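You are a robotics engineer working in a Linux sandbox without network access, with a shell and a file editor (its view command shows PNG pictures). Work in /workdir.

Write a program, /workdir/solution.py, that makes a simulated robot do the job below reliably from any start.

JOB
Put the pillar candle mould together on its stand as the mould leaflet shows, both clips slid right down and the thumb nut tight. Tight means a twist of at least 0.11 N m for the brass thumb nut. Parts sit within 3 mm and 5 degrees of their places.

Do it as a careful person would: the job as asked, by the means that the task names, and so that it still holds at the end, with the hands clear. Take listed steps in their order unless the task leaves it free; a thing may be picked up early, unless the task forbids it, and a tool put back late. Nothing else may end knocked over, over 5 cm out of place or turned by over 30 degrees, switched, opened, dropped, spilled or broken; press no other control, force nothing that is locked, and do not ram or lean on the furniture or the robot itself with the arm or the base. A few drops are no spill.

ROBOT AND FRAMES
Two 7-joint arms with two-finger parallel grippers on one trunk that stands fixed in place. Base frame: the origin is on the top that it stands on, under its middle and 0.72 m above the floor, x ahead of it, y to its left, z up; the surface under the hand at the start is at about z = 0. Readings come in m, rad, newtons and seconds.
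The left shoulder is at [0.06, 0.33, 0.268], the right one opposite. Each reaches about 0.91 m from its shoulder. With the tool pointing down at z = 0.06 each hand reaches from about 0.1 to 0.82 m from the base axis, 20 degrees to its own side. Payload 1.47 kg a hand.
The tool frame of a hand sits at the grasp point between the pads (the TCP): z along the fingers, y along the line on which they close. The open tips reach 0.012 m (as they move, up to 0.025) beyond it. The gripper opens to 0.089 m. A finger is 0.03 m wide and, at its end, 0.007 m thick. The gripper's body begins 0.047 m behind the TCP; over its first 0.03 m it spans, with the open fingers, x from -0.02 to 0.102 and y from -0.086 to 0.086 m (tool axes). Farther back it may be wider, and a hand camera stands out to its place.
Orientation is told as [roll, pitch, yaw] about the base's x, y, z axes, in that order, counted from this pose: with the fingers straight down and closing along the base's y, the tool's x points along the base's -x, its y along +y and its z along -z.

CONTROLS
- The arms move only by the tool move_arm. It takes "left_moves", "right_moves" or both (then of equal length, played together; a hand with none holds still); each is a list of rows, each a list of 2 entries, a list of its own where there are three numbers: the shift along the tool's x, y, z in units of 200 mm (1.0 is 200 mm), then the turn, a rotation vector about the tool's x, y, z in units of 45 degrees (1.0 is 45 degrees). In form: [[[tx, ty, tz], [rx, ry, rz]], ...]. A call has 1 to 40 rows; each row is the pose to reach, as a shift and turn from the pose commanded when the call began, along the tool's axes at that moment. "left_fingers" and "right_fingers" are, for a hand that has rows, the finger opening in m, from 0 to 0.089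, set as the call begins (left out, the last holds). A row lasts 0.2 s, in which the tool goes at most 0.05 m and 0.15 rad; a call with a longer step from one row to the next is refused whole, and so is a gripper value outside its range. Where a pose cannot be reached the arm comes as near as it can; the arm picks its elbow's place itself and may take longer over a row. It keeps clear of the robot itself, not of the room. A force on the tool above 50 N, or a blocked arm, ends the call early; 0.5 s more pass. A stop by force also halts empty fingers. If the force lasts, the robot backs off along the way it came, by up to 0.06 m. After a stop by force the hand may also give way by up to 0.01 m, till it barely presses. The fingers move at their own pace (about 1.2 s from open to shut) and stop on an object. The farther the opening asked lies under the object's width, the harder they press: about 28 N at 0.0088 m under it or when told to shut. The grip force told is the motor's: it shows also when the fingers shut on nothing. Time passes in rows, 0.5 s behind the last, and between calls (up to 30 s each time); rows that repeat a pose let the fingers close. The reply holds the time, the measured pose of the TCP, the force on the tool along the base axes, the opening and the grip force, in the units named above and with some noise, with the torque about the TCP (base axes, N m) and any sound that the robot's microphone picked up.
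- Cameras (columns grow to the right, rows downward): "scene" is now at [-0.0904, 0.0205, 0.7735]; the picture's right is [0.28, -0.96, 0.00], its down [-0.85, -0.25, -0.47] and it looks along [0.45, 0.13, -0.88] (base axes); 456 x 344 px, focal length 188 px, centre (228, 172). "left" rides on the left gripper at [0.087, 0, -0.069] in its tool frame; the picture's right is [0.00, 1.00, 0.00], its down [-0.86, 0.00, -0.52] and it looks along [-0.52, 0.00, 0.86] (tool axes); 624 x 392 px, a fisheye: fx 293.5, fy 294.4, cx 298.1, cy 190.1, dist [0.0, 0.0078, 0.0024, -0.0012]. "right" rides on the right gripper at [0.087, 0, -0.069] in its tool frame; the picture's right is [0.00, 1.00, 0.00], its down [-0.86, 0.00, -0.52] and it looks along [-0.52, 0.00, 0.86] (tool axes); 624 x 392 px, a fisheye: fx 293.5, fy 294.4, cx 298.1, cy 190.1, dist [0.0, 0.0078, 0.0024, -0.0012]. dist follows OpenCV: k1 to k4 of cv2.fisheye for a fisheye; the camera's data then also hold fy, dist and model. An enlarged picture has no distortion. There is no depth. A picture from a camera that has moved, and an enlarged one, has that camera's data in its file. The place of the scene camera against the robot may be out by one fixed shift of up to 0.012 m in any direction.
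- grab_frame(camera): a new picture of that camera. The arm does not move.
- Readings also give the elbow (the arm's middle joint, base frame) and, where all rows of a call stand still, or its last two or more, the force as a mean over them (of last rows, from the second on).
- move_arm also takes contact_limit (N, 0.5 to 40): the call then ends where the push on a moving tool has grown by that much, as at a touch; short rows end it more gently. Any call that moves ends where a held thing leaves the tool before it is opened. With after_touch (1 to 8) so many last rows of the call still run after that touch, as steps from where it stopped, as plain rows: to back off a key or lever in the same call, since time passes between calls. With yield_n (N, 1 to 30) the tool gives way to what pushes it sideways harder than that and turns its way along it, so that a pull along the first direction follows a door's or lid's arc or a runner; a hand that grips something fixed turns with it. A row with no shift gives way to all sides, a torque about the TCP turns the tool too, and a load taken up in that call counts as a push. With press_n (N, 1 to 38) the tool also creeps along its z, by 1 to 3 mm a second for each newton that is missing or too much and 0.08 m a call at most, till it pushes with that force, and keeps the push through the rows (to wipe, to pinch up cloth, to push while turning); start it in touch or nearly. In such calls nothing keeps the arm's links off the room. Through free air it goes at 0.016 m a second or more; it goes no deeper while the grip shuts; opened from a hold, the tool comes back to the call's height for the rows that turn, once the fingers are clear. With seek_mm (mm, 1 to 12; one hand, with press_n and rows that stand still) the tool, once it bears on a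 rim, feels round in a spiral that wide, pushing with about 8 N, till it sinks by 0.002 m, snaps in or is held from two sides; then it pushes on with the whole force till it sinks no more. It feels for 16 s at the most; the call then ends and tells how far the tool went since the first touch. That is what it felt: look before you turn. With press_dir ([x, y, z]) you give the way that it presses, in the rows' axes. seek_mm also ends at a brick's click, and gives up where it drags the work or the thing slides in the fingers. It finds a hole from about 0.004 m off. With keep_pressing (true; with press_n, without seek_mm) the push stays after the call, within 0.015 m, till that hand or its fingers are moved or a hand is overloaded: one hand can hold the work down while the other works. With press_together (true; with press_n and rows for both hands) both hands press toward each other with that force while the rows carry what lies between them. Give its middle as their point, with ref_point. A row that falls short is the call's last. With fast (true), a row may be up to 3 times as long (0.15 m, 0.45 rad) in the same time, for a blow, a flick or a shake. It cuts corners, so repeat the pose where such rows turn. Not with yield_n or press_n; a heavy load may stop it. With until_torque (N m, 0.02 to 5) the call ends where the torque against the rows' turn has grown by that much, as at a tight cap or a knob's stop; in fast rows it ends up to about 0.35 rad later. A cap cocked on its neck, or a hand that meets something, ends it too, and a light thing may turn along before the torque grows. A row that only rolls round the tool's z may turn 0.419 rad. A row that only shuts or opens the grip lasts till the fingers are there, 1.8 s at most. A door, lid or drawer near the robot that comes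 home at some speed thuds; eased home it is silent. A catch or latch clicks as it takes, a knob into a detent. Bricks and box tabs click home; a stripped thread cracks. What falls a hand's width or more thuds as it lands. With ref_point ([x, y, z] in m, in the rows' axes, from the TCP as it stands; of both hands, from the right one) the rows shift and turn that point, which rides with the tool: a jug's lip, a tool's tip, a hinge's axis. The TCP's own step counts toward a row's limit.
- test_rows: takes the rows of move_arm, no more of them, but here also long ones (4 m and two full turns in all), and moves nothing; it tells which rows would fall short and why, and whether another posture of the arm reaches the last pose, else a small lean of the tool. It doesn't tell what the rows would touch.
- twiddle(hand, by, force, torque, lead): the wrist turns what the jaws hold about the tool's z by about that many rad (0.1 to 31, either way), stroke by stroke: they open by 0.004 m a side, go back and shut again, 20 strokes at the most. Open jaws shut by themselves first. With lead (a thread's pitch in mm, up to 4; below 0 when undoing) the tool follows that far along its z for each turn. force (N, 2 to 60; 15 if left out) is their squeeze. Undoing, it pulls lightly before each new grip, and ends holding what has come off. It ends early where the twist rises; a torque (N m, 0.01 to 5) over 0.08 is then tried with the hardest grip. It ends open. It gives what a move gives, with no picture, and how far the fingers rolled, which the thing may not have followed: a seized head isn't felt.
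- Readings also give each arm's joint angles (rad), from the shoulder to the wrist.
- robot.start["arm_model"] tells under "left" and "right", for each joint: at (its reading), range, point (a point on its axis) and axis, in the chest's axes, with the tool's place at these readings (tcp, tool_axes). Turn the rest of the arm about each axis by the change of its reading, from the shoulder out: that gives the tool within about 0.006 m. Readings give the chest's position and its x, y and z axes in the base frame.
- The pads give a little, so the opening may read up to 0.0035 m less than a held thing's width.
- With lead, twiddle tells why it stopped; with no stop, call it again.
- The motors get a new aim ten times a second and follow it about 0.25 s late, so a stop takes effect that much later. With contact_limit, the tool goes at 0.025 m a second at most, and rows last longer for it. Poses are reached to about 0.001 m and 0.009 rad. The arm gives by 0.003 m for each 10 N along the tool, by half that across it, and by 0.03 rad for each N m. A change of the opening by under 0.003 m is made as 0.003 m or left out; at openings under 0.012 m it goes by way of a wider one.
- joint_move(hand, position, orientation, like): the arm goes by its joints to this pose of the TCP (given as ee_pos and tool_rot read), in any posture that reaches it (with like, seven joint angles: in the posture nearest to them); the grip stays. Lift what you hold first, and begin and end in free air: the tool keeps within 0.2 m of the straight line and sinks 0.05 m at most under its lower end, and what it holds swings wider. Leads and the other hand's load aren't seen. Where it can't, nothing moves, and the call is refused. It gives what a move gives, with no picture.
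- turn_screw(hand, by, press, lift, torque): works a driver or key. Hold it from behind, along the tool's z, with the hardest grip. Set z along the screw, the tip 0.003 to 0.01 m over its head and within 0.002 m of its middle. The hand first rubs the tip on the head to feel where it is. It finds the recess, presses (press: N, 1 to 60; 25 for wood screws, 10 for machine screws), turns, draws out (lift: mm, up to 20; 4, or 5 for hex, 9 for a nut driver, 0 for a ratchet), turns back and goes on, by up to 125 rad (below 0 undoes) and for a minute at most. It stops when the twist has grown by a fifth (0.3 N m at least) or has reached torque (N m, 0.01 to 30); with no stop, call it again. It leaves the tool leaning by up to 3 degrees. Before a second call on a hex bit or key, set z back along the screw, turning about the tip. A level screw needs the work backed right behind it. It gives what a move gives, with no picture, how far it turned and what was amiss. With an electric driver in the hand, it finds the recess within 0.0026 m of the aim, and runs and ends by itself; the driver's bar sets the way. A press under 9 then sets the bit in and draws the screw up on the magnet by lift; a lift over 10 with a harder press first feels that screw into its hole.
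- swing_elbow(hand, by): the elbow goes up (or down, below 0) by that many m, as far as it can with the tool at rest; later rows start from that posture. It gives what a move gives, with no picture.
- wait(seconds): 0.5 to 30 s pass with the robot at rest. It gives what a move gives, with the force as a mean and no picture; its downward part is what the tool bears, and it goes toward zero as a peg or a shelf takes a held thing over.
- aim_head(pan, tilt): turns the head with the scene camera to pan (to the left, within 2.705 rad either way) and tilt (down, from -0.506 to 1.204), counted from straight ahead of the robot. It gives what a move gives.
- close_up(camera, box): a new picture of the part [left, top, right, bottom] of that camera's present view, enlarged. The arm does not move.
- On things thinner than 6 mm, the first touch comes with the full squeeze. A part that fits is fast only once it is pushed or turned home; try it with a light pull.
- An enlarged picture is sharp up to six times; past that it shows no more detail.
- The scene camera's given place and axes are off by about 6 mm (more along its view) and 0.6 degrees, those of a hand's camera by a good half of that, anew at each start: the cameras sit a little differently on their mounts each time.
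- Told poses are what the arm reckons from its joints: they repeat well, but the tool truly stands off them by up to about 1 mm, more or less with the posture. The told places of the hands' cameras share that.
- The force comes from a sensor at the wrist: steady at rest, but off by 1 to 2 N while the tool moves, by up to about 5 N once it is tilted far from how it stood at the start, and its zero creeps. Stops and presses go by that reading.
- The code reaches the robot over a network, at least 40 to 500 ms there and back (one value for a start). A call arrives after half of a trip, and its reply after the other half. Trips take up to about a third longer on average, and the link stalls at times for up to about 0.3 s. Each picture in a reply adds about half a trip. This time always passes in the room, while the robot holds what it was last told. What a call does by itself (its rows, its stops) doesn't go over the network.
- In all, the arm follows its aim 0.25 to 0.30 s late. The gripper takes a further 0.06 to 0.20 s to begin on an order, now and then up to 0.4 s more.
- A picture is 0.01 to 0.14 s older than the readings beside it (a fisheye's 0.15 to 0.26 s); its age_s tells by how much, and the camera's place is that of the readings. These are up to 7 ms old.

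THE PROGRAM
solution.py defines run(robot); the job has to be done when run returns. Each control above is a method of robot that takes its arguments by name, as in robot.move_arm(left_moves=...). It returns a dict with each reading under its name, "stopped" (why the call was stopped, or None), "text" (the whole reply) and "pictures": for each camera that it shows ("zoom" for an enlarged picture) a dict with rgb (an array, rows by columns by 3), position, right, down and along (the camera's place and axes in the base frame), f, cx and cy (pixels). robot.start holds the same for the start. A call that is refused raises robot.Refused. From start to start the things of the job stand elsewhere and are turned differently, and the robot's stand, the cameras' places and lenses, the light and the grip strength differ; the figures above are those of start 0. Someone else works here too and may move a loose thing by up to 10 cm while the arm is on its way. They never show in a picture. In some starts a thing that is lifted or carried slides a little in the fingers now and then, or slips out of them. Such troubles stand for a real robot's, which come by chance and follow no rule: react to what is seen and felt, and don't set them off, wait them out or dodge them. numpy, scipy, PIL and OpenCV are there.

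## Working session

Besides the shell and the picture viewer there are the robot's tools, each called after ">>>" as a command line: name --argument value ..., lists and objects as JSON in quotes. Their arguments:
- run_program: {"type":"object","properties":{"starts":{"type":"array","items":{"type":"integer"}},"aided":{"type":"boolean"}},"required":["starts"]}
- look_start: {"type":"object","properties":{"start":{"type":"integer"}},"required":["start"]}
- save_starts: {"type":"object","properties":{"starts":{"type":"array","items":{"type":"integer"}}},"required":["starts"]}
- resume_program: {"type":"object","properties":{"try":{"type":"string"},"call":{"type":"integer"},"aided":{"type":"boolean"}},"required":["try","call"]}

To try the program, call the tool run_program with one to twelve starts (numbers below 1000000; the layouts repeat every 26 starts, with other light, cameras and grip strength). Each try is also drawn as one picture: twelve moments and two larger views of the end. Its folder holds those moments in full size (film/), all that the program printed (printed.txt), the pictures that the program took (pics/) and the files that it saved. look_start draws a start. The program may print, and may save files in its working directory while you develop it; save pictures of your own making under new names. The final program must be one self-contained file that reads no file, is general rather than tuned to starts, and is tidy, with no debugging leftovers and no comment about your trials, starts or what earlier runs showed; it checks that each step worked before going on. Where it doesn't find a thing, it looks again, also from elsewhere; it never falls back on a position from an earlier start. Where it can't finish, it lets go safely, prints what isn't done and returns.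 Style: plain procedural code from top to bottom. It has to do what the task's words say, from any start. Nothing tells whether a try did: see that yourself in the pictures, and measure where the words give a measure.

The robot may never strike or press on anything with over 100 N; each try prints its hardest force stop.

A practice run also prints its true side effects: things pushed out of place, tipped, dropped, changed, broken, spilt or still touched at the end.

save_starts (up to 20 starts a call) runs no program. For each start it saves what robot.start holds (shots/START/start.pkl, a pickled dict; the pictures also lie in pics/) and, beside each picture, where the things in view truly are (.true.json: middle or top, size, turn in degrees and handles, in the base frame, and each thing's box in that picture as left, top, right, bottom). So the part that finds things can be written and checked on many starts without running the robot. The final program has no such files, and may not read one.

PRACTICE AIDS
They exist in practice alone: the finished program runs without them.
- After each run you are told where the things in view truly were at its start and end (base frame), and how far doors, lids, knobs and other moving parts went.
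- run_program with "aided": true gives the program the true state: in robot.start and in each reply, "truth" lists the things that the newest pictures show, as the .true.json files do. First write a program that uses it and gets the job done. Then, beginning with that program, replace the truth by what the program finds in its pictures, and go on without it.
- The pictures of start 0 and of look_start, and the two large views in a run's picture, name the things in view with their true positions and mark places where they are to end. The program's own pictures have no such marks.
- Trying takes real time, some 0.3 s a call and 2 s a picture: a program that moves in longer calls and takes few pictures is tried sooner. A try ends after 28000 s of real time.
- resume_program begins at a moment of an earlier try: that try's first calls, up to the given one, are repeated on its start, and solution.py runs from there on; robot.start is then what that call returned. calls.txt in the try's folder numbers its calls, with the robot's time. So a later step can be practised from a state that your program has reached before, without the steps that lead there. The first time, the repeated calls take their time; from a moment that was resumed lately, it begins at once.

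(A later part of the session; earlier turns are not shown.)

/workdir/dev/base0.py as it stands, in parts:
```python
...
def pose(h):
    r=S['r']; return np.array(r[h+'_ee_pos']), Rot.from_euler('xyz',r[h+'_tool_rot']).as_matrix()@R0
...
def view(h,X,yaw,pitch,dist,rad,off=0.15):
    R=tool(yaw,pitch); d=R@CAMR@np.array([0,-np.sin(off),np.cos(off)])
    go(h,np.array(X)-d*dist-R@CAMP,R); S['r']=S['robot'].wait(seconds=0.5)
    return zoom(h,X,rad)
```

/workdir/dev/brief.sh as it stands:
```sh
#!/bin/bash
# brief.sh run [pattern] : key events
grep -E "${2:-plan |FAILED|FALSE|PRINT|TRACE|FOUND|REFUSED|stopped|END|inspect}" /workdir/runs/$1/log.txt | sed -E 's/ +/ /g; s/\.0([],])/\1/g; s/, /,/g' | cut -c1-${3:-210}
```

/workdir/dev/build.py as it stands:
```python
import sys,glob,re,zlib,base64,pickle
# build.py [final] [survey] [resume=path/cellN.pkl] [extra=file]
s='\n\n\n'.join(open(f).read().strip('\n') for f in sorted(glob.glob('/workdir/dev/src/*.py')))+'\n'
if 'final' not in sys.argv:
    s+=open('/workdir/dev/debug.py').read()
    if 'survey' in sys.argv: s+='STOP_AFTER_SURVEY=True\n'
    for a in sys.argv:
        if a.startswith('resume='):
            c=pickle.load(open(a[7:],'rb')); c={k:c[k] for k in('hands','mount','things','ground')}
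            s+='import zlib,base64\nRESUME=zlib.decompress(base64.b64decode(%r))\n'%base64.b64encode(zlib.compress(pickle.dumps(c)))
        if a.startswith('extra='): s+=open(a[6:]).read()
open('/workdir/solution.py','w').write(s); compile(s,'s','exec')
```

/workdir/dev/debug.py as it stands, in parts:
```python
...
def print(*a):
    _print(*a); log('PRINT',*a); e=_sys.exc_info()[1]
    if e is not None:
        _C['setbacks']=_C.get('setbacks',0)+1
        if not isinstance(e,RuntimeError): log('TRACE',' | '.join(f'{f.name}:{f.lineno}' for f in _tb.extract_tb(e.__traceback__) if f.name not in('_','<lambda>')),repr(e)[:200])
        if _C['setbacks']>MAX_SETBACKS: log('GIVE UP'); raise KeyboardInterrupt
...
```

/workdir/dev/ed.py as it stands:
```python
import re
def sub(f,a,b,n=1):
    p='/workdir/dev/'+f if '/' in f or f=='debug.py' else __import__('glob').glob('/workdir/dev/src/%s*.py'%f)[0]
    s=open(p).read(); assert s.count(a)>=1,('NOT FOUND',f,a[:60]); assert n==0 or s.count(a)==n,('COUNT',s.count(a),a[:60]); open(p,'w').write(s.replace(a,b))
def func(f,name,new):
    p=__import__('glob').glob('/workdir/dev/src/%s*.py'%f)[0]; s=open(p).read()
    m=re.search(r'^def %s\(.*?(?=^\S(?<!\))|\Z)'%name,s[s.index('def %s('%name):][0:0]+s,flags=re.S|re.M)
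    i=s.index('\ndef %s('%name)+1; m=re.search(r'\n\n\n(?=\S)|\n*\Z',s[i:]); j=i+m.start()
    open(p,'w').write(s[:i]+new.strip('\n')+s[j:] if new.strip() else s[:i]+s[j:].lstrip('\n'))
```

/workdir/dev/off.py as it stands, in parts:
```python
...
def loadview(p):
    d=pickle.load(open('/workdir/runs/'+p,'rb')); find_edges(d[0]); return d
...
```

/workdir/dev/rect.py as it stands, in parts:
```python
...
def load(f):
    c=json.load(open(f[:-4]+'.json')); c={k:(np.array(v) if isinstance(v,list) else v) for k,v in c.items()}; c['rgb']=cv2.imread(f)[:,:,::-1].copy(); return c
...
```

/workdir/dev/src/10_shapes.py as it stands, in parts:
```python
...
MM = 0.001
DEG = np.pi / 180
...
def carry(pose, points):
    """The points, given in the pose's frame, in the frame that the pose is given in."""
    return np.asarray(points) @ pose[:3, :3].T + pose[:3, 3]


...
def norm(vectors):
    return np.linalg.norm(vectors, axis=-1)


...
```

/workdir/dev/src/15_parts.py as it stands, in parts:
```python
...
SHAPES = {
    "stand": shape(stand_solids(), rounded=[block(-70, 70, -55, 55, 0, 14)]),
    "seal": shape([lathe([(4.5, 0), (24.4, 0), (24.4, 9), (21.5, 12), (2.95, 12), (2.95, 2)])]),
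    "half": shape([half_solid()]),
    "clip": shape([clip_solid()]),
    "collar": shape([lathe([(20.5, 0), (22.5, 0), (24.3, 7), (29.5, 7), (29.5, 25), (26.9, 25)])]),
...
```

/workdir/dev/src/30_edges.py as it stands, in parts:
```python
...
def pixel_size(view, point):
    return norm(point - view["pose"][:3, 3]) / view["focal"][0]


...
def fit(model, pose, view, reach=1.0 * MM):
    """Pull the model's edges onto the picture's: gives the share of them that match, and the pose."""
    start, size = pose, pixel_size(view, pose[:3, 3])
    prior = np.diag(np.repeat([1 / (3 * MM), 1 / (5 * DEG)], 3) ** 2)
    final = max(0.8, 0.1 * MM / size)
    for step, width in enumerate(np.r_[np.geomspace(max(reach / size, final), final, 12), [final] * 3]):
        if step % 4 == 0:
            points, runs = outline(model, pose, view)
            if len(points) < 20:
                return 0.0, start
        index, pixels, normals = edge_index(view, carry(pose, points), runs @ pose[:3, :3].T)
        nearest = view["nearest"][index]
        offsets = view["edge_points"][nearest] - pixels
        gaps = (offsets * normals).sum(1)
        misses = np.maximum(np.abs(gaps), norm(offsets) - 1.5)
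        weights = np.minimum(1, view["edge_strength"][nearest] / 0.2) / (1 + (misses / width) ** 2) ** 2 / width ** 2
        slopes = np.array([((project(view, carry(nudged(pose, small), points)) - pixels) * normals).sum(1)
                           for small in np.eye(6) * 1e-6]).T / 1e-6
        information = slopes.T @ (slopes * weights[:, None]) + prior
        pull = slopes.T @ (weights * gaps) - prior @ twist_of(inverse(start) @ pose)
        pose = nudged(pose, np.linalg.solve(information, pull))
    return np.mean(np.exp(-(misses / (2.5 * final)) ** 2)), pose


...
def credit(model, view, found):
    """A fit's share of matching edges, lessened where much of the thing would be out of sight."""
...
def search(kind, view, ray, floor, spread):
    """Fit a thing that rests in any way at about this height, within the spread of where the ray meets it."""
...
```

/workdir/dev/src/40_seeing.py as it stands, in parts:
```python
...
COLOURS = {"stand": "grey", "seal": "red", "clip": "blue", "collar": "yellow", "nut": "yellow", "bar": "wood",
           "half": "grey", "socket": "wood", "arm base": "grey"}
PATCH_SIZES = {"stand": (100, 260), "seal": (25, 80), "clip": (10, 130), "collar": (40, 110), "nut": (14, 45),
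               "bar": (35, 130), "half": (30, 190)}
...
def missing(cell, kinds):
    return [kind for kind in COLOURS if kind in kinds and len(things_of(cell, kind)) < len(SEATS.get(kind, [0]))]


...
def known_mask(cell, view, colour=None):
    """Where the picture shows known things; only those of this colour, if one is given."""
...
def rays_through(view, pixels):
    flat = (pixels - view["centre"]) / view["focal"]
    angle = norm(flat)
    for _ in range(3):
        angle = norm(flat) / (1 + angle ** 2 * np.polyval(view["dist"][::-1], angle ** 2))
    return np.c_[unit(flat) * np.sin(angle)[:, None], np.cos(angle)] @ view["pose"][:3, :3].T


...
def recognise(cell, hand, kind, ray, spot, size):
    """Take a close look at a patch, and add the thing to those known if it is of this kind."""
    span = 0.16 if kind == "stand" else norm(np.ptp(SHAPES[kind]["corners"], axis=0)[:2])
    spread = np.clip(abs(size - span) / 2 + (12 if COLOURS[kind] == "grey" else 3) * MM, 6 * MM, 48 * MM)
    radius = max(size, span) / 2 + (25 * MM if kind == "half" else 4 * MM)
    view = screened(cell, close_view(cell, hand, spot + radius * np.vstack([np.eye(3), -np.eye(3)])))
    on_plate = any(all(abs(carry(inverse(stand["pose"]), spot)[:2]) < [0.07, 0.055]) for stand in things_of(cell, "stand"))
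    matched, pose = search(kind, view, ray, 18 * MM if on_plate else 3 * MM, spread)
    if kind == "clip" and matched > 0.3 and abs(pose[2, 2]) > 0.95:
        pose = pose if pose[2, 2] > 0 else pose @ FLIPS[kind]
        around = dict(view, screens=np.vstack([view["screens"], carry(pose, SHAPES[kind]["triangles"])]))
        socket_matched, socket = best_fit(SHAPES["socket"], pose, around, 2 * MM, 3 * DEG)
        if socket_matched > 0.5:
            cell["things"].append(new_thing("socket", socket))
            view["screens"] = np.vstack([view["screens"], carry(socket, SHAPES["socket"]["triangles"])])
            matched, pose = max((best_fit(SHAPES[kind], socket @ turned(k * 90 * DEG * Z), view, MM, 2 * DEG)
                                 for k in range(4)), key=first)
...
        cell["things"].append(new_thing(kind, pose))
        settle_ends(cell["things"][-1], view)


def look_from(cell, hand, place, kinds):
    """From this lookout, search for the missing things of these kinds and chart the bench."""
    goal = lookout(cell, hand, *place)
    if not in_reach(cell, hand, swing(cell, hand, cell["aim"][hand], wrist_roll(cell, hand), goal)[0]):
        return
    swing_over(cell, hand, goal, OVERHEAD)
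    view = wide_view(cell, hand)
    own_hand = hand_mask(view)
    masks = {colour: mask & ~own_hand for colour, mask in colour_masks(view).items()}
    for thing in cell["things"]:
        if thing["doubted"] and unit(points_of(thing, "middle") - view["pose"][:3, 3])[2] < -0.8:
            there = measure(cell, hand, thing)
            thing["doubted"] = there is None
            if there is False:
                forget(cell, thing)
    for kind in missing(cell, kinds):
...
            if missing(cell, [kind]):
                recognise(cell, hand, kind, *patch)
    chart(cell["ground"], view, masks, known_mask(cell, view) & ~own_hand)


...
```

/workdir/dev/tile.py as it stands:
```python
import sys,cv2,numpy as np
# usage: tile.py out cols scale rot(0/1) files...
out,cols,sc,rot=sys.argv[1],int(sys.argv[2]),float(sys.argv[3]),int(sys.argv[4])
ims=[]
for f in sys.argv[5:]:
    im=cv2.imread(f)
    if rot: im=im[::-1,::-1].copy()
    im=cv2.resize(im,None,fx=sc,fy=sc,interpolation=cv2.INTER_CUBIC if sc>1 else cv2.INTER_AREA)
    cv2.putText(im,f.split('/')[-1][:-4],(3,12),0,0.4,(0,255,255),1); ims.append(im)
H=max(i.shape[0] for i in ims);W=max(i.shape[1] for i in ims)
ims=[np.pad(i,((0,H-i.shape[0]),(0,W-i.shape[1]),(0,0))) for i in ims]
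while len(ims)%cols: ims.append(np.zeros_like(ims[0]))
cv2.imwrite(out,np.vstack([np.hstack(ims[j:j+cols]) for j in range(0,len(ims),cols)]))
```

View /tmp/a.png

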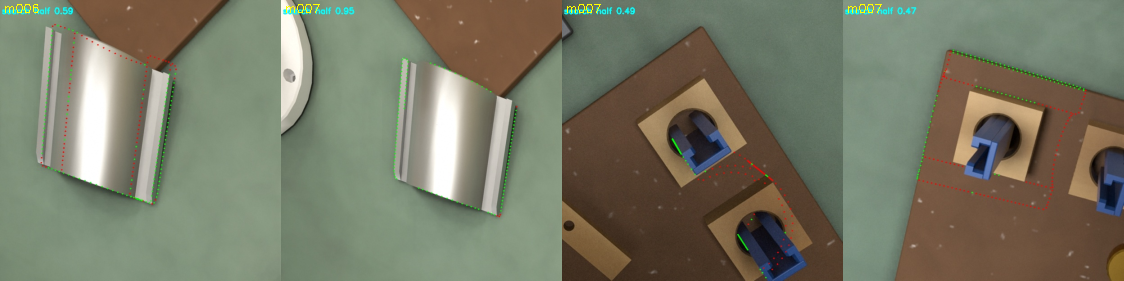

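```bash
cd /workdir/dev; python3 - <<'EOF'
from ed import *
sub('40','(12 if COLOURS[kind] == "grey" else 3)','(22 if COLOURS[kind] == "grey" else 4)')
sub('40','''    if credit(SHAPES[kind], view, (matched, pose)) > 0.6 and -8 * MM < carry(pose, SHAPES[kind]["corners"])[:, 2].min() < 0.035:
''','''    good = credit(SHAPES[kind], view, (matched, pose)) > (0.7 if COLOURS[kind] == "grey" else 0.6)
    if good and -8 * MM < carry(pose, SHAPES[kind]["corners"])[:, 2].min() < 0.035:
''')
func('40','patches','''
def patches(view, mask, ground, sizes):
    """The ray, place and size of each patch of the mask that lies on the ground nearby and has such a size in mm."""
    count, labels = cv2.connectedComponents(cv2.dilate(np.uint8(mask), np.ones((3, 3))))
    eye, found = view["pose"][:3, 3], []
    for label in np.flatnonzero(np.bincount(labels[mask], minlength=count) > 40):
        middle, radius = cv2.minEnclosingCircle(np.argwhere(mask & (labels == label))[:, ::-1].astype(np.float32))
        ray = rays_through(view, np.array([middle]))[0]
        spot = eye + ray * (0.02 - eye[2]) / min(ray[2], -0.01)
        size = 2 * radius * pixel_size(view, spot)
        fringe = cv2.dilate(np.uint8(labels == label), np.ones((13, 13))) > (labels == label)
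        if ray[2] < -0.72 and spot[0] > -0.03 and sizes[0] < size / MM < sizes[1] and ground[fringe].mean() > 0.15:
            found.append((ray[2], ray, spot, size))
    return [patch[1:] for patch in sorted(found, key=first)]
''')
sub('40','''    for kind in missing(cell, kinds):
        for patch in patches(view, masks[COLOURS[kind]] & ~known_mask(cell, view, COLOURS[kind]), PATCH_SIZES[kind])[:4]:
''','''    ground = masks["bench"] | masks["board"] | known_mask(cell, view)
    for kind in missing(cell, kinds):
        unexplained = masks[COLOURS[kind]] & ~known_mask(cell, view, COLOURS[kind])
        for patch in patches(view, unexplained, ground, PATCH_SIZES[kind])[:4]:
''')
EOF
cd ..; python3 dev/build.py
```

```text
(no output)
```

>>> run_program --starts '[7,17,2,14,15,1]'

```text
start 7: the program ran to its end; ended at 806 s after 408 calls; force stops 0; side effects: none; picture: runs/022_start7/film.png
truly, at the start (base frame, m): red rubber seal middle [0.275, -0.184, 0.012], turned 173.0 degrees; mould half middle [0.121, 0.004, 0.046], turned 69.0 degrees; blue mould clip middle [0.25, -0.635, 0.041], turned -80.0 degrees; mould half middle [0.262, -0.048, 0.046], turned 0.0 degrees; blue mould clip middle [0.239, -0.571, 0.041], turned -80.0 degrees; yellow pouring collar middle [0.14, -0.093, 0.019], turned -126.0 degrees; centring bar middle [0.124, -0.684, 0.011], turned -58.0 degrees; brass thumb nut middle [0.18, -0.703, 0.012], turned 10.0 degrees; mould clip board middle [0.201, -0.643, 0.012], turned -80.0 degrees; mould shell board middle [0.197, -0.084, 0.003], turned -95.0 degrees; drilled craft stick middle [0.27, 0.148, 0.015], turned -90.0 degrees; drilled craft stick middle [0.27, 0.196, 0.015], turned -90.0 degrees;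 stick board middle [0.27, 0.22, 0.007], turned -90.0 degrees; sticky-footed wick middle [0.15, 0.151, 0.037], turned 0.0 degrees; drilled craft stick middle [0.27, 0.244, 0.015], turned -90.0 degrees; sticky-footed wick middle [0.15, 0.197, 0.037], turned 0.0 degrees
truly, at the end (base frame, m): red rubber seal middle [0.185, -0.39, 0.02], turned 13.0 degrees; mould half middle [0.199, -0.39, 0.054], turned -90.0 degrees; blue mould clip middle [0.452, -0.154, 0.035], turned -165.0 degrees; mould half middle [0.171, -0.39, 0.054], turned 90.0 degrees; blue mould clip middle [0.185, -0.428, 0.057], turned -90.0 degrees; yellow pouring collar middle [0.14, -0.093, 0.019], turned -126.0 degrees; centring bar middle [0.124, -0.684, 0.011], turned -58.0 degrees; brass thumb nut middle [0.18, -0.703, 0.012], turned 10.0 degrees; drilled craft stick middle [0.27, 0.292, 0.015], turned -90.0 degrees; mould stand middle [0.185, -0.39, 0.066], turned -90.0 degrees; pouring board middle [0.2, 0.5, 0.009], turned -90.0 degrees; drilled craft stick middle [0.27, 0.244, 0.015], turned -90.0 degrees; sticky-footed wick middle [0.15, 0.289, 0.037], turned 0.0 degrees; stick board middle [0.27, 0.22, 0.007], turned -90.0 degrees; drilled craft stick middle [0.27, 0.196, 0.015], turned -90.0 degrees; sticky-footed wick middle [0.15, 0.243, 0.037], turned 0.0 degrees
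Not done: the clip and what follows it.

start 17: the program ran to its end; ended at 659 s after 309 calls; force stops 0; side effects: none; picture: runs/022_start17/film.png
truly, at the start (base frame, m): red rubber seal middle [0.296, -0.204, 0.012], turned 165.0 degrees; mould half middle [0.192, -0.05, 0.046], turned -125.0 degrees; blue mould clip middle [0.293, -0.643, 0.041], turned -81.0 degrees; mould half middle [0.316, -0.062, 0.046], turned 171.0 degrees; blue mould clip middle [0.282, -0.578, 0.041], turned -81.0 degrees; yellow pouring collar middle [0.172, -0.225, 0.016], turned -56.0 degrees; centring bar middle [0.225, -0.61, 0.011], turned 179.0 degrees; brass thumb nut middle [0.184, -0.755, 0.012], turned 50.0 degrees; drilled craft stick middle [0.32, 0.098, 0.015], turned -90.0 degrees; drilled craft stick middle [0.32, 0.146, 0.015], turned -90.0 degrees; mould shell board middle [0.266, -0.13, 0.003], turned -92.0 degrees; stick board middle [0.32, 0.17, 0.007], turned -90.0 degrees; drilled craft stick middle [0.32, 0.194, 0.015], turned -90.0 degrees; sticky-footed wick middle [0.2, 0.101, 0.037], turned 0.0 degrees; drilled craft stick middle [0.32, 0.242, 0.015], turned -90.0 degrees; sticky-footed wick middle [0.2, 0.147, 0.037], turned 0.0 degrees
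truly, at the end (base frame, m): red rubber seal middle [0.236, -0.44, 0.02], turned 111.0 degrees; mould half middle [0.249, -0.441, 0.054], turned -90.0 degrees; mould half middle [0.221, -0.441, 0.054], turned 90.0 degrees; blue mould clip middle [0.236, -0.479, 0.057], turned -89.0 degrees; yellow pouring collar middle [0.234, -0.44, 0.1], turned -121.0 degrees; centring bar middle [0.225, -0.61, 0.011], turned 179.0 degrees; brass thumb nut middle [0.184, -0.755, 0.012], turned 50.0 degrees; drilled craft stick middle [0.32, 0.098, 0.015], turned -90.0 degrees; drilled craft stick middle [0.32, 0.146, 0.015], turned -90.0 degrees; stick board middle [0.32, 0.17, 0.007], turned -90.0 degrees; drilled craft stick middle [0.32, 0.194, 0.015], turned -90.0 degrees; sticky-footed wick middle [0.2, 0.101, 0.037], turned 0.0 degrees; sticky-footed wick middle [0.2, 0.147, 0.037], turned 0.0 degrees; sticky-footed wick middle [0.2, 0.193, 0.037], turned 0.0 degrees; drilled craft stick middle [0.32, 0.242, 0.015], turned -90.0 degrees; wick plate middle [0.2, 0.17, 0.002], turned -90.0 degrees
Setback: a bar is no longer where it was.
Setback: no hand can reach the stand.
Setback: the bar is no longer where it was.
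Setback: the bar is no longer where it was.
Setback: the bar is no longer where it was.
Setback: the bar is no longer where it was.

start 2: the program ran to its end; ended at 377 s after 222 calls; force stops 0; side effects: none; picture: runs/022_start2/film.png
truly, at the start (base frame, m): red rubber seal middle [0.225, 0.317, 0.012], turned -175.0 degrees; mould half middle [0.193, 0.442, 0.015], turned 179.0 degrees; blue mould clip middle [0.311, -0.236, 0.041], turned -87.0 degrees; mould half middle [0.154, 0.185, 0.017], turned -55.0 degrees; blue mould clip middle [0.308, -0.171, 0.041], turned -87.0 degrees; yellow pouring collar middle [0.334, 0.245, 0.019], turned 55.0 degrees; centring bar middle [0.218, -0.278, 0.011], turned -53.0 degrees; brass thumb nut middle [0.196, -0.368, 0.006], turned 62.0 degrees; mould leaflet middle [0.532, -0.31, 0.133], turned -86.0 degrees; mould stand middle [0.235, -0.04, 0.066], turned -90.0 degrees; mould clip board middle [0.261, -0.238, 0.012], turned -87.0 degrees; mould shell board middle [0.266, 0.295, 0.003], turned -87.0 degrees
truly, at the end (base frame, m): red rubber seal middle [0.235, -0.041, 0.02], turned 142.0 degrees; mould half middle [0.193, 0.442, 0.015], turned 179.0 degrees; blue mould clip middle [0.311, -0.236, 0.041], turned -87.0 degrees; mould half middle [0.154, 0.185, 0.017], turned -55.0 degrees; blue mould clip middle [0.308, -0.171, 0.041], turned -87.0 degrees; yellow pouring collar middle [0.334, 0.245, 0.019], turned 55.0 degrees; centring bar middle [0.218, -0.278, 0.011], turned -53.0 degrees; brass thumb nut middle [0.196, -0.368, 0.006], turned 62.0 degrees; drilled craft stick middle [0.32, 0.498, 0.015], turned -90.0 degrees; sticky-footed wick middle [0.2, 0.501,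 0.037], turned 0.0 degrees; drilled craft stick middle [0.32, 0.546, 0.015], turned -90.0 degrees; mould leaflet middle [0.532, -0.31, 0.133], turned -86.0 degrees; sticky-footed wick middle [0.2, 0.547, 0.037], turned 0.0 degrees; mould shell board middle [0.266, 0.295, 0.003], turned -87.0 degrees; stick board middle [0.32, 0.57, 0.007], turned -90.0 degrees; drilled craft stick middle [0.32, 0.594, 0.015], turned -90.0 degrees
Setback: there is no way to grip the half.
Setback: there is no way to grip the half.
Setback: there is no way to grip the half.
Setback: there is no way to grip the half.
Setback: there is no way to grip the half.
Setback: there is no way to grip the half.

start 14: the program ran to its end; ended at 973 s after 432 calls; force stops 0; side effects: none; picture: runs/022_start14/film.png
truly, at the start (base frame, m): red rubber seal middle [0.17, 0.306, 0.011], turned -65.0 degrees; mould half middle [0.213, 0.452, 0.016], turned 4.0 degrees; blue mould clip middle [0.293, -0.29, 0.041], turned -96.0 degrees; mould half middle [0.256, 0.239, 0.046], turned 63.0 degrees; blue mould clip middle [0.3, -0.226, 0.041], turned -96.0 degrees; yellow pouring collar middle [0.332, 0.207, 0.019], turned 93.0 degrees; centring bar middle [0.164, -0.263, 0.011], turned 163.0 degrees; brass thumb nut middle [0.235, -0.31, 0.012], turned 160.0 degrees; mould leaflet middle [0.494, -0.324, 0.133], turned -100.0 degrees; mould stand middle [0.235, -0.04, 0.066], turned -90.0 degrees; mould clip board middle [0.243, -0.285, 0.012], turned -96.0 degrees
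truly, at the end (base frame, m): mould half middle [0.249, -0.041, 0.054], turned -91.0 degrees; blue mould clip middle [0.235, -0.003, 0.057], turned 90.0 degrees; mould half middle [0.221, -0.041, 0.054], turned 89.0 degrees; blue mould clip middle [0.234, -0.079, 0.057], turned -90.0 degrees; yellow pouring collar middle [0.236, -0.041, 0.099], turned 64.0 degrees; centring bar middle [0.235, -0.04, 0.117], turned 90.0 degrees; brass thumb nut middle [0.235, -0.04, 0.128], turned -136.0 degrees; mould leaflet middle [0.494, -0.324, 0.133], turned -100.0 degrees; drilled craft stick middle [0.32, 0.498, 0.015], turned -90.0 degrees; sticky-footed wick middle [0.2, 0.501, 0.037], turned 0.0 degrees; drilled craft stick middle [0.32, 0.546, 0.015], turned -90.0 degrees; sticky-footed wick middle [0.2, 0.547, 0.037], turned 0.0 degrees; stick board middle [0.32, 0.57, 0.007], turned -90.0 degrees; mould shell board middle [0.26, 0.285, 0.003], turned -90.0 degrees; drilled craft stick middle [0.32, 0.594, 0.015], turned -90.0 degrees; mould clip board middle [0.243, -0.285, 0.012], turned -96.0 degrees
The mould is assembled and the nut is tight.

start 15: the program ran to its end; ended at 390 s after 316 calls; force stops 0; side effects: none; picture: runs/022_start15/film.png
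truly, at the start (base frame, m): red rubber seal middle [0.298, 0.165, 0.01], turned -150.0 degrees; mould half middle [0.148, 0.425, 0.014], turned -127.0 degrees; blue mould clip middle [0.309, -0.255, 0.041], turned -86.0 degrees; mould half middle [0.227, 0.242, 0.046], turned 174.0 degrees; blue mould clip middle [0.304, -0.19, 0.041], turned -86.0 degrees; yellow pouring collar middle [0.329, 0.242, 0.019], turned -90.0 degrees; centring bar middle [0.335, -0.369, 0.008], turned 5.0 degrees; brass thumb nut middle [0.218, -0.362, 0.012], turned -75.0 degrees; mould leaflet middle [0.537, -0.274, 0.133], turned -86.0 degrees; mould stand middle [0.235, -0.04, 0.066], turned -90.0 degrees; mould clip board middle [0.259, -0.258, 0.012], turned -86.0 degrees; mould shell board middle [0.26, 0.285, 0.003], turned -90.0 degrees
truly, at the end (base frame, m): red rubber seal middle [0.235, -0.04, 0.02], turned -117.0 degrees; mould half middle [0.148, 0.425, 0.014], turned -127.0 degrees; blue mould clip middle [0.309, -0.255, 0.041], turned -86.0 degrees; mould half middle [0.249, -0.04, 0.054], turned -90.0 degrees; blue mould clip middle [0.304, -0.19, 0.041], turned -86.0 degrees; yellow pouring collar middle [0.329, 0.242, 0.019], turned -90.0 degrees; centring bar middle [0.335, -0.369, 0.008], turned 5.0 degrees; brass thumb nut middle [0.218, -0.362, 0.012], turned -75.0 degrees; drilled craft stick middle [0.32, 0.498, 0.015], turned -90.0 degrees; sticky-footed wick middle [0.2, 0.501, 0.037], turned 0.0 degrees; drilled craft stick middle [0.32, 0.546, 0.015], turned -90.0 degrees; sticky-footed wick middle [0.2, 0.547, 0.037], turned 0.0 degrees; stick board middle [0.32, 0.57, 0.007], turned -90.0 degrees; mould leaflet middle [0.537, -0.274, 0.133],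 turned -86.0 degrees; mould shell board middle [0.26, 0.285, 0.003], turned -90.0 degrees; drilled craft stick middle [0.32, 0.594, 0.015], turned -90.0 degrees
Setback: there is no way to grip the half.
Setback: there is no way to grip the half.
Setback: there is no way to grip the half.
Setback: there is no way to grip the half.
Setback: there is no way to grip the half.
Setback: there is no way to grip the half.

start 1: the program ran to its end; ended at 741 s after 375 calls; force stops 0; side effects: none; picture: runs/022_start1/film.png
truly, at the start (base frame, m): red rubber seal middle [0.251, 0.248, 0.012], turned 75.0 degrees; mould half middle [0.177, 0.417, 0.046], turned -140.0 degrees; blue mould clip middle [0.26, -0.2, 0.041], turned -90.0 degrees; mould half middle [0.245, 0.372, 0.046], turned -88.0 degrees; blue mould clip middle [0.26, -0.135, 0.041], turned -90.0 degrees; yellow pouring collar middle [0.137, 0.224, 0.017], turned 115.0 degrees; centring bar middle [0.179, -0.14, 0.011], turned 103.0 degrees; brass thumb nut middle [0.135, -0.259, 0.012], turned 176.0 degrees; mould leaflet middle [0.515, -0.227, 0.133], turned -88.0 degrees; mould clip board middle [0.21, -0.2, 0.012], turned -90.0 degrees; mould stand middle [0.185, 0.01, 0.066], turned -90.0 degrees; mould shell board middle [0.212, 0.323, 0.003], turned -88.0 degrees
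truly, at the end (base frame, m): red rubber seal middle [0.185, 0.01, 0.02], turned 49.0 degrees; mould half middle [0.171, 0.009, 0.054], turned 90.0 degrees; blue mould clip middle [0.185, -0.028, 0.057], turned -90.0 degrees; mould half middle [0.199, 0.009, 0.054], turned -90.0 degrees; blue mould clip middle [0.185, 0.047, 0.057], turned 89.0 degrees; yellow pouring collar middle [0.185, 0.01, 0.1], turned 113.0 degrees; centring bar middle [0.185, 0.01, 0.117], turned 90.0 degrees; brass thumb nut middle [0.135, -0.259, 0.012], turned 180.0 degrees; mould clip board middle [0.21, -0.2, 0.012], turned -90.0 degrees; mould stand middle [0.185, 0.01, 0.066], turned -90.0 degrees; drilled craft stick middle [0.27, 0.548, 0.015], turned -90.0 degrees; mould shell board middle [0.212, 0.323, 0.003], turned -88.0 degrees; drilled craft stick middle [0.27, 0.596, 0.015], turned -90.0 degrees; sticky-footed wick middle [0.15, 0.551, 0.037], turned 0.0 degrees; mould leaflet middle [0.515, -0.227, 0.133], turned -88.0 degrees; stick board middle [0.27, 0.62, 0.007], turned -90.0 degrees
Setback: the clip has slid too far.
Setback: a part slipped out of the fingers on the way.
Setback: the nut slipped out as it was lifted.
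Setback: the arm was stopped on its way.
Setback: the arm was stopped on its way.
Setback: a part slipped out of the fingers on the way.
```

```bash
cd /workdir; dev/brief.sh 022_start1 "plan (clip|nut)|PRINT|stopped|clip held|m.* nut|refused" 175 | sed 's/stopped in row//;s/the force on the tool changed.*/CL/' | head -40
```

```text
[38] m005 search nut 0.85 c=0.85 [135.2,-257.8,8.3] [-0.2,-0.6,4.4] 1.0s
[133] refused left 15 left hand would fall short: row 4,5,6,7 (row 4: the arm would meet the robot's body; short by 0.011 m and 0.052 rad; another posture of the arm reaches t
[134] refused left 15 left hand would fall short: row 4,5,6 (row 4: the arm would meet the robot's body; short by 0.006 m and 0.035 rad; another posture of the arm reaches the
[135] refused left 15 left hand would fall short: row 4,5,6,13,14,15 (row 4: the arm would meet the robot's body; short by 0.011 m and 0.035 rad; another posture of the arm re
[150] move left [480.1,432.6,82.1] err [0.6,0.2,3.6] F [-0.1,0.3,0.8] open 0.0053 {'contact_limit': 3} elbow 0.54  8 (left hand): CL
[180] fitting_plan clip [259.1,-134,8.4] [-0.1,-0.2,-89.7] 1.4s right w 19 grip [13,0,59.5] [-180,0,-180] goal [184.4,-27.1,22.2] [0,0,-89.9] tilts [0,0]
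[192] m042 clip held 0.81 d=31.1mm 3.5deg [184.1,-31.2,74] [0.2,-3.5,-89.2] 
[193] PRINT Setback: the clip has slid too far.
[195] move right [283.1,42.3,200.3] err [-96.8,-52,81.1] F [0.4,0,0.3] open 0.0087 {} elbow 0.57 heard: thud  11 (right hand): the held thing left the tool; the 
[195] PRINT Setback: a part slipped out of the fingers on the way.
[201] m044 nut 0.90 d=0.7mm 0.3deg [135.1,-258.1,7.7] [-0.5,-0.5,4.4] 
[216] fitting_plan clip [259.4,-198.7,7.8] [-0.1,-0.3,-89.5] 1.1s right w 19 grip [13,0,59.5] [-180,0,-180] goal [184.4,-27.1,22.2] [0,0,-89.9] tilts [0,0]
[219] m049 nut 0.89 d=1.3mm 0.6deg [135.8,-257.7,6.7] [-0.2,-0.1,4.4] 
[228] m052 clip held 0.83 d=0.7mm 0.2deg [183.9,-26.8,106] [0.3,0.1,-89.7] 
[240] fitting_plan clip [263.8,-55.4,2.9] [-80.5,-1.2,10] 0.0s NONE
[241] shifting_plan clip [263.8,-55.4,2.9] [-80.5,-1.2,10] 0.5s right w 12 grip [0,-28.2,3.7] [-0,-45,-90] goal [379.5,109.5,70] [180,0,60] tilts [55,45]
[244] fitting_plan clip [264.3,-55.9,6.3] [-87.1,0.5,10] 0.0s NONE
[245] shifting_plan clip [264.3,-55.9,6.3] [-87.1,0.5,10] 0.6s right w 12 grip [0,-26.9,4.8] [0,60,90] goal [451.5,181.5,70] [180,0,90] tilts [33,60]
[255] m057 clip held 0.94 d=1.7mm 5.1deg [451,180.8,97.6] [175.1,-0.1,89.4] 
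[258] move right [422.8,181.2,69.8] err [0.5,-0.1,3.2] F [0,0.1,0.5] open 0.012 {'contact_limit': 3} elbow 0.42  7 (right hand): CL
[266] fitting_plan clip [451,181.3,2.2] [0.1,0,89.7] 0.5s left w 19 grip [13,0,59.5] [-180,0,-180] goal [184.3,48.5,22.2] [0,0,90.1] tilts [0,0]
[276] m061 clip held 0.90 d=0.4mm 0.1deg [183.1,49.1,107.7] [0.3,0.4,89.9] 
[289] refused left 9 left hand would fall short: row 6 (row 6: the arm would meet the robot's body; short by 0.001 m and 0.105 rad; another posture of the arm reaches the last
[321] m068 nut 0.92 d=0.9mm 0.2deg [135.1,-257.1,6.7] [-0,0.1,4.4] 
[343] fitting_plan nut [135.1,-257.1,6.7] [-0,0.1,4.4] 1.9s right w 26 grip [-0.4,-0.4,31] [180,30,45] goal [184.3,10.7,126.2] [0,0,30.1] tilts [30,30]
[345] m073 nut 0.92 d=1.5mm 0.1deg [135.2,-258.6,6.4] [-0.1,0.2,4.4] 
[349] m074 nut 0.91 d=1.3mm 0.0deg [135.2,-258.2,5.1] [-0.1,0.2,4.4] 
[351] PRINT Setback: the nut slipped out as it was lifted.
[352] refused right 7 right hand would fall short: row 1 (row 1: the arm would meet the robot's body; short by 0.082 m and 0.0 rad; another posture of the arm reaches the last
[353] refused right 7 right hand would fall short: row 1 (row 1: the arm would meet the robot's body; short by 0.082 m and 0.0 rad; another posture of the arm reaches the last
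[354] refused right 7 right hand would fall short: row 1 (row 1: the arm would meet the robot's body; short by 0.082 m and 0.0 rad; another posture of the arm reaches the last
[355] refused right 7 right hand would fall short: row 1 (row 1: the arm would meet the robot's body; short by 0.082 m and 0.0 rad; another posture of the arm reaches the last
[356] refused right 7 right hand would fall short: row 1,7 (row 1: the arm would meet the robot's body; short by 0.083 m and 0.0 rad; another posture of the arm reaches the la
[357] refused right 6 right hand would fall short: row 1 (row 1: the arm would meet the robot's body; short by 0.082 m and 0.0 rad; another posture of the arm reaches the last
[358] PRINT Setback: the arm was stopped on its way.
[359] refused right 7 right hand would fall short: row 1 (row 1: the arm would meet the robot's body; short by 0.082 m and 0.0 rad; another posture of the arm reaches the last
[360] refused right 7 right hand would fall short: row 1 (row 1: the arm would meet the robot's body; short by 0.083 m and 0.0 rad; another posture of the arm reaches the last
[361] refused right 7 right hand would fall short: row 1 (row 1: the arm would meet the robot's body; short by 0.083 m and 0.0 rad; another posture of the arm reaches the last
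[362] refused right 7 right hand would fall short: row 1 (row 1: the arm would meet the robot's body; short by 0.082 m and 0.0 rad; another posture of the arm reaches the last
[363] refused right 7 right hand would fall short: row 1,7 (row 1: the arm would meet the robot's body; short by 0.083 m and 0.0 rad; another posture of the arm reaches the la
```

```bash
cd /workdir; dev/brief.sh 022_start1 "^\[(18[3-9]|19[0-3]|35[01]|36[4-9]|37[0-9])\]" 200 | grep -v refused;  python3 dev/tile.py /tmp/a.png 3 0.55 0 runs/022_start1/m041.jpg runs/022_start1/m042.jpg runs/022_start1/m074.jpg
```

```text
[183] m039 bar 0.95 d=7.8mm 13.6deg [179.1,-139.4,5.9] [0.4,0.1,103.2] sure 84 
[183] unseen nut
[184] m040 clip 0.86 d=2.4mm 0.3deg [259.9,-134.1,6.1] [-0,-0.4,-89.9] 
[188] m041 clip 0.85 d=0.3mm 0.3deg [259.9,-133.9,5.8] [-0,-0.4,-90.2] 
[190] fit_on
[192] m042 clip held 0.81 d=31.1mm 3.5deg [184.1,-31.2,74] [0.2,-3.5,-89.2] 
[193] sight [-0.1,0.4,0.6]
[193] PRINT Setback: the clip has slid too far.
[193] recover
[351] move right [135.1,-259,45.3] err [0.2,-0,-22.1] F [0.8,0.2,-0.3] open 0.0255 {} elbow 0.55 right hand out of reach,approached as far as the arm can: row 3 (row 3: the arm would meet the robot's 
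[351] PRINT Setback: the nut slipped out as it was lifted.
[351] recover
[364] set_down
[365] move right [135,-259.1,45.2] err [0.3,0,-22.4] F [1.1,0.2,-0.2] open 0.0255 {} elbow 0.55 right hand out of reach,approached as far as the arm can: row 1 (row 1: the arm would meet the robot's b
[365] PRINT Setback: the arm was stopped on its way.
[365] ADVANCE nut t=725.4 real=680
[365] look_from right (-55,0.27)
[367] move right [135,-259.1,45.1] err [-80.1,-150.3,-284.9] F [0.9,0.1,0.2] open 0.0888 {} elbow 0.55 right hand out of reach,approached as far as the arm can: row 1 (row 1: the arm would meet the ro
[368] look_from right (-10,0.27)
[372] m075 nut held 0.85 d=3.2mm 0.4deg [135.8,-258.6,8.3] [0.2,0.1,4.4] 
[374] fitting_plan nut [135.8,-258.6,8.3] [0.2,0.1,4.4] 1.1s right w 26 grip [1.7,2.9,29.9] [-180,30,60] goal [184.3,10.7,126.2] [0,0,15.1] tilts [30,30]
[374] pick_up
[375] PRINT Setback: a part slipped out of the fingers on the way.
[375] GIVE UP
[375] END real=691
```

View /tmp/a.png

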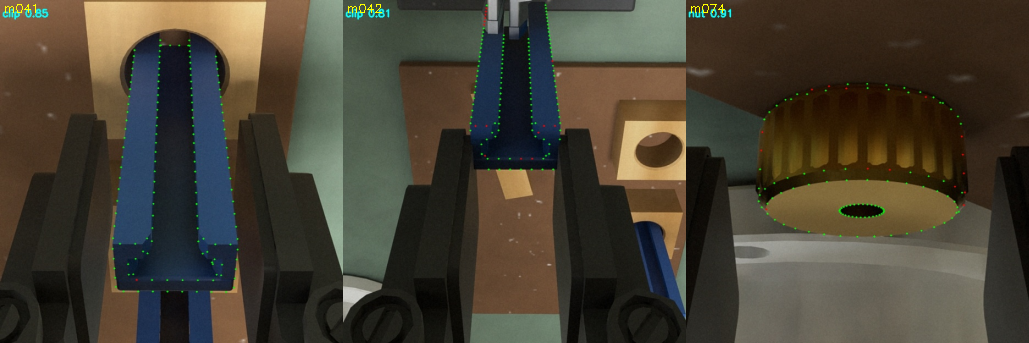

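```bash
cd /workdir; dev/brief.sh 022_start7 "plan clip|refused" 160 | head -5; echo; dev/brief.sh 022_start17 "search bar|m.* bar|PRINT|refused|plan clip|m.* clip" 140 | head -22; echo; dev/brief.sh 022_start2 "search half|plan half|refused|FOUND" 130 | head -12; echo; dev/brief.sh 022_start15 "search half|plan half|refused|FOUND" 130 | head -9
```

```text
[37] refused right 12 right hand would fall short: row 11,12 (row 11: the arm would meet the robot's body; short by 0.018 m and 0.07 rad; no clear posture reach
[38] refused right 13 right hand would fall short: row 12,13 (row 12: the arm would meet the robot's body; short by 0.004 m and 0.0 rad; another posture of the 
[39] refused right 12 right hand would fall short: row 11,12 (row 11: the arm would meet the robot's body; short by 0.023 m and 0.14 rad; no clear posture reach
[106] refused right 18 right hand would fall short: row 18 (row 18: the arm would meet the robot's body; short by 0.112 m and 0.0 rad; no clear posture reaches 
[151] fitting_plan clip [239.6,-571.2,5.5] [-0.1,-0.2,-80.6] 1.6s right w 19 grip [15.4,0,57.8] [180,15,0] goal [185.1,-427.6,22.1] [0,0,-89.9] tilts [15,15]

[28] m006 search bar 0.65 c=0.65 [295.3,88.5,14.4] [108.1,-0.5,-0.2] 1.0s
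[34] m009 search clip 0.79 c=0.79 [279.8,-587.1,11.3] [-5.3,-9.9,-80.8] 2.7s
[38] m010 search clip 0.82 c=0.82 [293.8,-642.8,5.7] [0.1,-0.1,-80.9] 1.1s
[111] m026 bar 0.49 d=11.9mm 4.0deg [295.3,79,11.3] [-71.9,-0.5,-0.2] sure 4 FAILED
[111] PRINT Setback: a bar is no longer where it was.
[118] m028 bar 0.89 d=41.6mm 2.6deg [295,66.9,51.1] [-69.6,0.7,0.3] sure 0 
[126] m030 clip 0.88 d=1.6mm 0.2deg [283.4,-578.4,6.9] [0.1,-0.1,-80.8] 
[127] m031 clip 0.85 d=0.2mm 0.1deg [293.9,-642.8,5.5] [0.1,-0.1,-80.9] 
[132] m033 bar 0.68 d=13.7mm 3.7deg [303.8,57.7,56.2] [-73.2,-0.3,-0.3] sure 2 
[156] fitting_plan clip [283.4,-578.4,6.9] [0.1,-0.1,-80.8] 1.6s right w 19 grip [13,0,59.5] [180,0,0] goal [235.6,-478.1,22.1] [0,0,-90] ti
[158] m039 clip 0.85 d=0.5mm 0.3deg [293.6,-642.5,5.2] [0.1,-0.4,-80.8] 
[159] m040 clip 0.86 d=2.0mm 1.1deg [283,-576.9,5.5] [0.4,0.9,-80.9] 
[161] fitting_plan clip [283,-576.9,5.5] [0.4,0.9,-80.9] 0.7s right w 19 grip [9,0,84.5] [180,0,0] goal [235.6,-478.1,22.1] [0,0,-90] tilts 
[163] m041 clip 0.85 d=0.4mm 0.1deg [293.5,-642.9,5.4] [0,-0.4,-80.9] 
[164] m042 clip 0.86 d=0.4mm 0.1deg [283,-576.9,5.2] [0.4,1.1,-80.9] 
[168] m043 clip 0.84 d=0.4mm 0.5deg [283,-577.2,5.4] [0.3,0.6,-80.9] 
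[172] m044 clip held 0.82 d=2.3mm 0.6deg [234.7,-479.3,106.8] [0.1,-0.5,-89.7] 
[183] m045 clip 0.83 d=2.7mm 0.7deg [235.9,-477.6,20.2] [0.1,-0.5,-90.7] 
[192] m046 clip 0.88 d=2.5mm 0.8deg [237.2,-478.3,20.2] [0.1,-0.4,-89.3] 
[194] fitting_plan clip [293.5,-642.9,5.4] [0,-0.4,-80.9] 0.7s right w 19 grip [9,0,84.5] [180,0,0] goal [235.6,-402.5,22.1] [0,0,90] tilts 
[197] m048 clip 0.88 d=1.6mm 1.2deg [293.2,-641.3,5.4] [-0.3,0.8,-80.9] 
[201] m049 clip 0.87 d=0.6mm 0.6deg [293.8,-641.2,5.4] [0.3,0.7,-80.9] 

[41] m006 search half 0.86 c=0.86 [122.7,163,-0.5] [85.3,-0.5,125.4] 1.7s
[42] m007 search half 0.92 c=0.92 [187.7,209,6.3] [94.6,0.4,-54.5] 2.2s
[61] FOUND ['stand','socket','clip','socket','clip','nut','bar','half','half','seal','collar'] MISSING []
[102] fitting_plan half [187.7,209.2,6.1] [94.7,0.5,-54.6] 0.0s NONE
[102] fitting_plan half [187.9,209.7,6.8] [95.1,-0.4,-54.7] 0.0s NONE
[102] shifting_plan half [187.7,209.2,6.1] [94.7,0.5,-54.6] 2.0s NONE
[102] shifting_plan half [187.9,209.7,6.8] [95.1,-0.4,-54.7] 0.5s NONE
[102] shifting_plan half [187.9,209.7,6.8] [95.1,-0.4,-54.7] 0.5s NONE
[102] shifting_plan half [187.7,209.2,6.1] [94.7,0.5,-54.6] 0.6s NONE
[126] fitting_plan half [188.6,209.9,6.3] [95.3,-0.1,-54.7] 0.0s NONE
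[126] fitting_plan half [188,209.4,5.9] [94.7,0.5,-54.5] 0.0s NONE
[126] shifting_plan half [188.6,209.9,6.3] [95.3,-0.1,-54.7] 0.6s NONE

[40] m006 search half 0.97 c=0.43 [11.8,-321.1,19.1] [0.5,2.4,-125.5] 2.2s
[44] m007 search half 0.41 c=0.41 [342.1,-193.8,32.9] [-87.2,11.2,95.1] 3.0s
[54] m010 search half 0.92 c=0.92 [229.1,255,7.3] [-0.3,-0.1,173.7] 1.7s
[55] m011 search half 0.83 c=0.83 [181,398,1.7] [89.9,-0.1,-126.6] 1.7s
[62] FOUND ['stand','socket','clip','socket','clip','nut','bar','seal','collar','half','half'] MISSING []
[105] fitting_plan half [229.3,255.3,6.6] [-0.5,-0.2,173.7] 6.1s left w 80 grip [0,6.5,68.5] [180,15,90] goal [235.7,-40.6,15.4] [
[130] fitting_plan half [180.8,398.4,1.4] [90.9,-0.1,-127.4] 0.0s NONE
[131] refused left 10 left hand would fall short: row 4,5 (row 4: the arm would meet the robot's body; short by 0.075 m and 0.0 ra
[132] refused left 10 left hand would fall short: row 4,5 (row 4: the arm would meet the robot's body; short by 0.075 m and 0.0 ra
```

```bash
cd /workdir/dev; cat lay.py | head -12; python3 - <<'EOF'
from ed import *
sub('30','''    return np.mean(np.exp(-(misses / (2.5 * final)) ** 2)), pose''','''    alike = (abs(normals @ normals.T) > np.cos(15 * DEG)).mean(1)
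    return np.average(np.exp(-(misses / (2.5 * final)) ** 2), weights=1 / np.maximum(alike, 0.2)), pose''')
sub('30','''    """Pull the model's edges onto the picture's: gives the share of them that match, and the pose."""''','''    """Pull the model's edges onto the picture's. Gives the share that match, evened over directions, and the pose."""''')
EOF
cat > evs.py <<'EOF'
exec(open('/workdir/dev/off.py').read())
import sys,json,re,collections
K={'red rubber seal':'seal','mould half':'half','blue mould clip':'clip','yellow pouring collar':'collar','centring bar':'bar','brass thumb nut':'nut','mould stand':'stand'}
def truth(n):
    out=[]
    for f in glob.glob('/workdir/shots/%d/pics/*.true.json'%(n%26)):
        d=json.load(open(f)); d=d if isinstance(d,list) else d.get('things',d)
        out+=[(K.get(t['name']),np.array(t['middle'])) for t in d if 'middle' in t]
    return out
res=collections.defaultdict(list)
for pat in sys.argv[1:]:
  for f in sorted(glob.glob('/workdir/runs/%s/m*.pkl'%pat)):
    d=loadview(f[14:])
    if len(d)!=3: continue
    v,kind,a=d; r=search(kind,v,*a); c=credit(SHAPES[kind],v,r); n=int(re.search(r'start(\d+)',f)[1])
    if r[1] is None: continue
    m=carry(r[1],SHAPES[kind]['middle']); eye=v['pose'][:3,3]; spot=eye+a[0]*(0.02-eye[2])/a[0][2]
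    T=[t for k,t in truth(n) if k==kind]
    e=min([norm(t-m) for t in T]+[1]); near=min([norm((t-spot)[:2]) for t in T]+[1])<0.05
    res[kind,'ok' if e<0.008 else 'MISFIT' if near else 'other'].append('%.2f'%c+('' if e<0.008 and c>0.7 or not near and c<0.5 else '(%s)'%f[14:-4].replace('start','')))
for k in sorted(res): print(k,' '.join(sorted(res[k])))
EOF
python3 evs.py '022*' '018*'
```

```text
import json,pickle,glob,numpy as np,cv2
ims=[]
for i in range(26):
    s=pickle.load(open(f'shots/{i}/start.pkl','rb'))
    th={}
    for f in glob.glob(f'shots/{i}/pics/*.true.json'):
        for t in json.load(open(f))['things']:
            th[(t['name'],tuple(t['centre']))]=t
    p=s['pictures']['scene']
    print('==',i,'L',s['left_ee_pos'],'R',s['right_ee_pos'],'cam',p['position'],p['f'],p['rgb'].shape,s.get('head pan, tilt'), s['pictures']['left']['f'],s['pictures']['left']['rgb'].shape,s['pictures']['left'].get('model'), s['chest position'])
    for k in sorted(th):
        t=th[k]; print('   ',t['name'][:22].ljust(22),t['centre'],t['size'],t['yaw'],t['tilt'])
('bar', 'other') 0.17 0.33 0.68(022_17/m006) 0.74(022_7/m005) 0.78(022_15/m005) 0.84(022_1/m006) 0.93(022_2/m005) 0.96(022_14/m005)
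('clip', 'other') 0.60(018_14/m038) 0.73(022_14/m003) 0.73(022_15/m003) 0.74(022_17/m009) 0.74(022_7/m008) 0.77(022_2/m003) 0.78(022_14/m002) 0.78(022_15/m002) 0.79(022_7/m009) 0.82(022_17/m010) 0.83(022_1/m003) 0.83(022_2/m002) 0.87(022_1/m002) 0.95(022_1/m046)
('collar', 'other') 0.92(022_7/m003) 0.95(022_14/m008) 0.97(022_15/m009) 0.97(022_2/m009) 0.98(022_1/m004) 0.98(022_17/m005)
('half', 'other') 0.20 0.22 0.22 0.23 0.25 0.25 0.27 0.27 0.27 0.29 0.29 0.30 0.31 0.31 0.32 0.33 0.34 0.35 0.38 0.38 0.39 0.40 0.40 0.41 0.42 0.43 0.43 0.45 0.53(018_22/m007) 0.56(022_14/m033) 0.57(018_2/m006) 0.57(022_14/m030) 0.60(022_14/m013) 0.60(022_14/m027) 0.60(022_14/m028) 0.61(022_14/m012) 0.75(022_15/m011) 0.76(022_17/m007) 0.84(022_14/m009) 0.84(022_14/m034) 0.84(022_2/m006) 0.86(022_1/m013) 0.86(022_7/m006) 0.91(022_1/m011) 0.91(022_17/m008) 0.91(022_7/m007) 0.92(022_15/m010) 0.92(022_2/m007)
('nut', 'other') 0.86(022_1/m005) 0.88(022_2/m004) 0.89(022_14/m004) 0.90(022_15/m004) 0.91(022_17/m011) 0.92(022_7/m010)
('seal', 'other') 0.31 0.44 0.45 0.47 0.50 0.51(018_7/m032) 0.60(018_7/m002) 0.93(022_14/m007) 0.93(022_15/m008) 0.94(022_17/m004) 0.94(022_7/m002) 0.95(022_1/m008) 0.98(022_2/m008)
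('stand', 'other') 0.15 0.17 0.18 0.81(022_7/m001) 0.83(022_17/m003) 0.86(022_1/m001) 0.91(022_14/m001) 0.92(022_15/m001) 0.92(022_2/m001)
```

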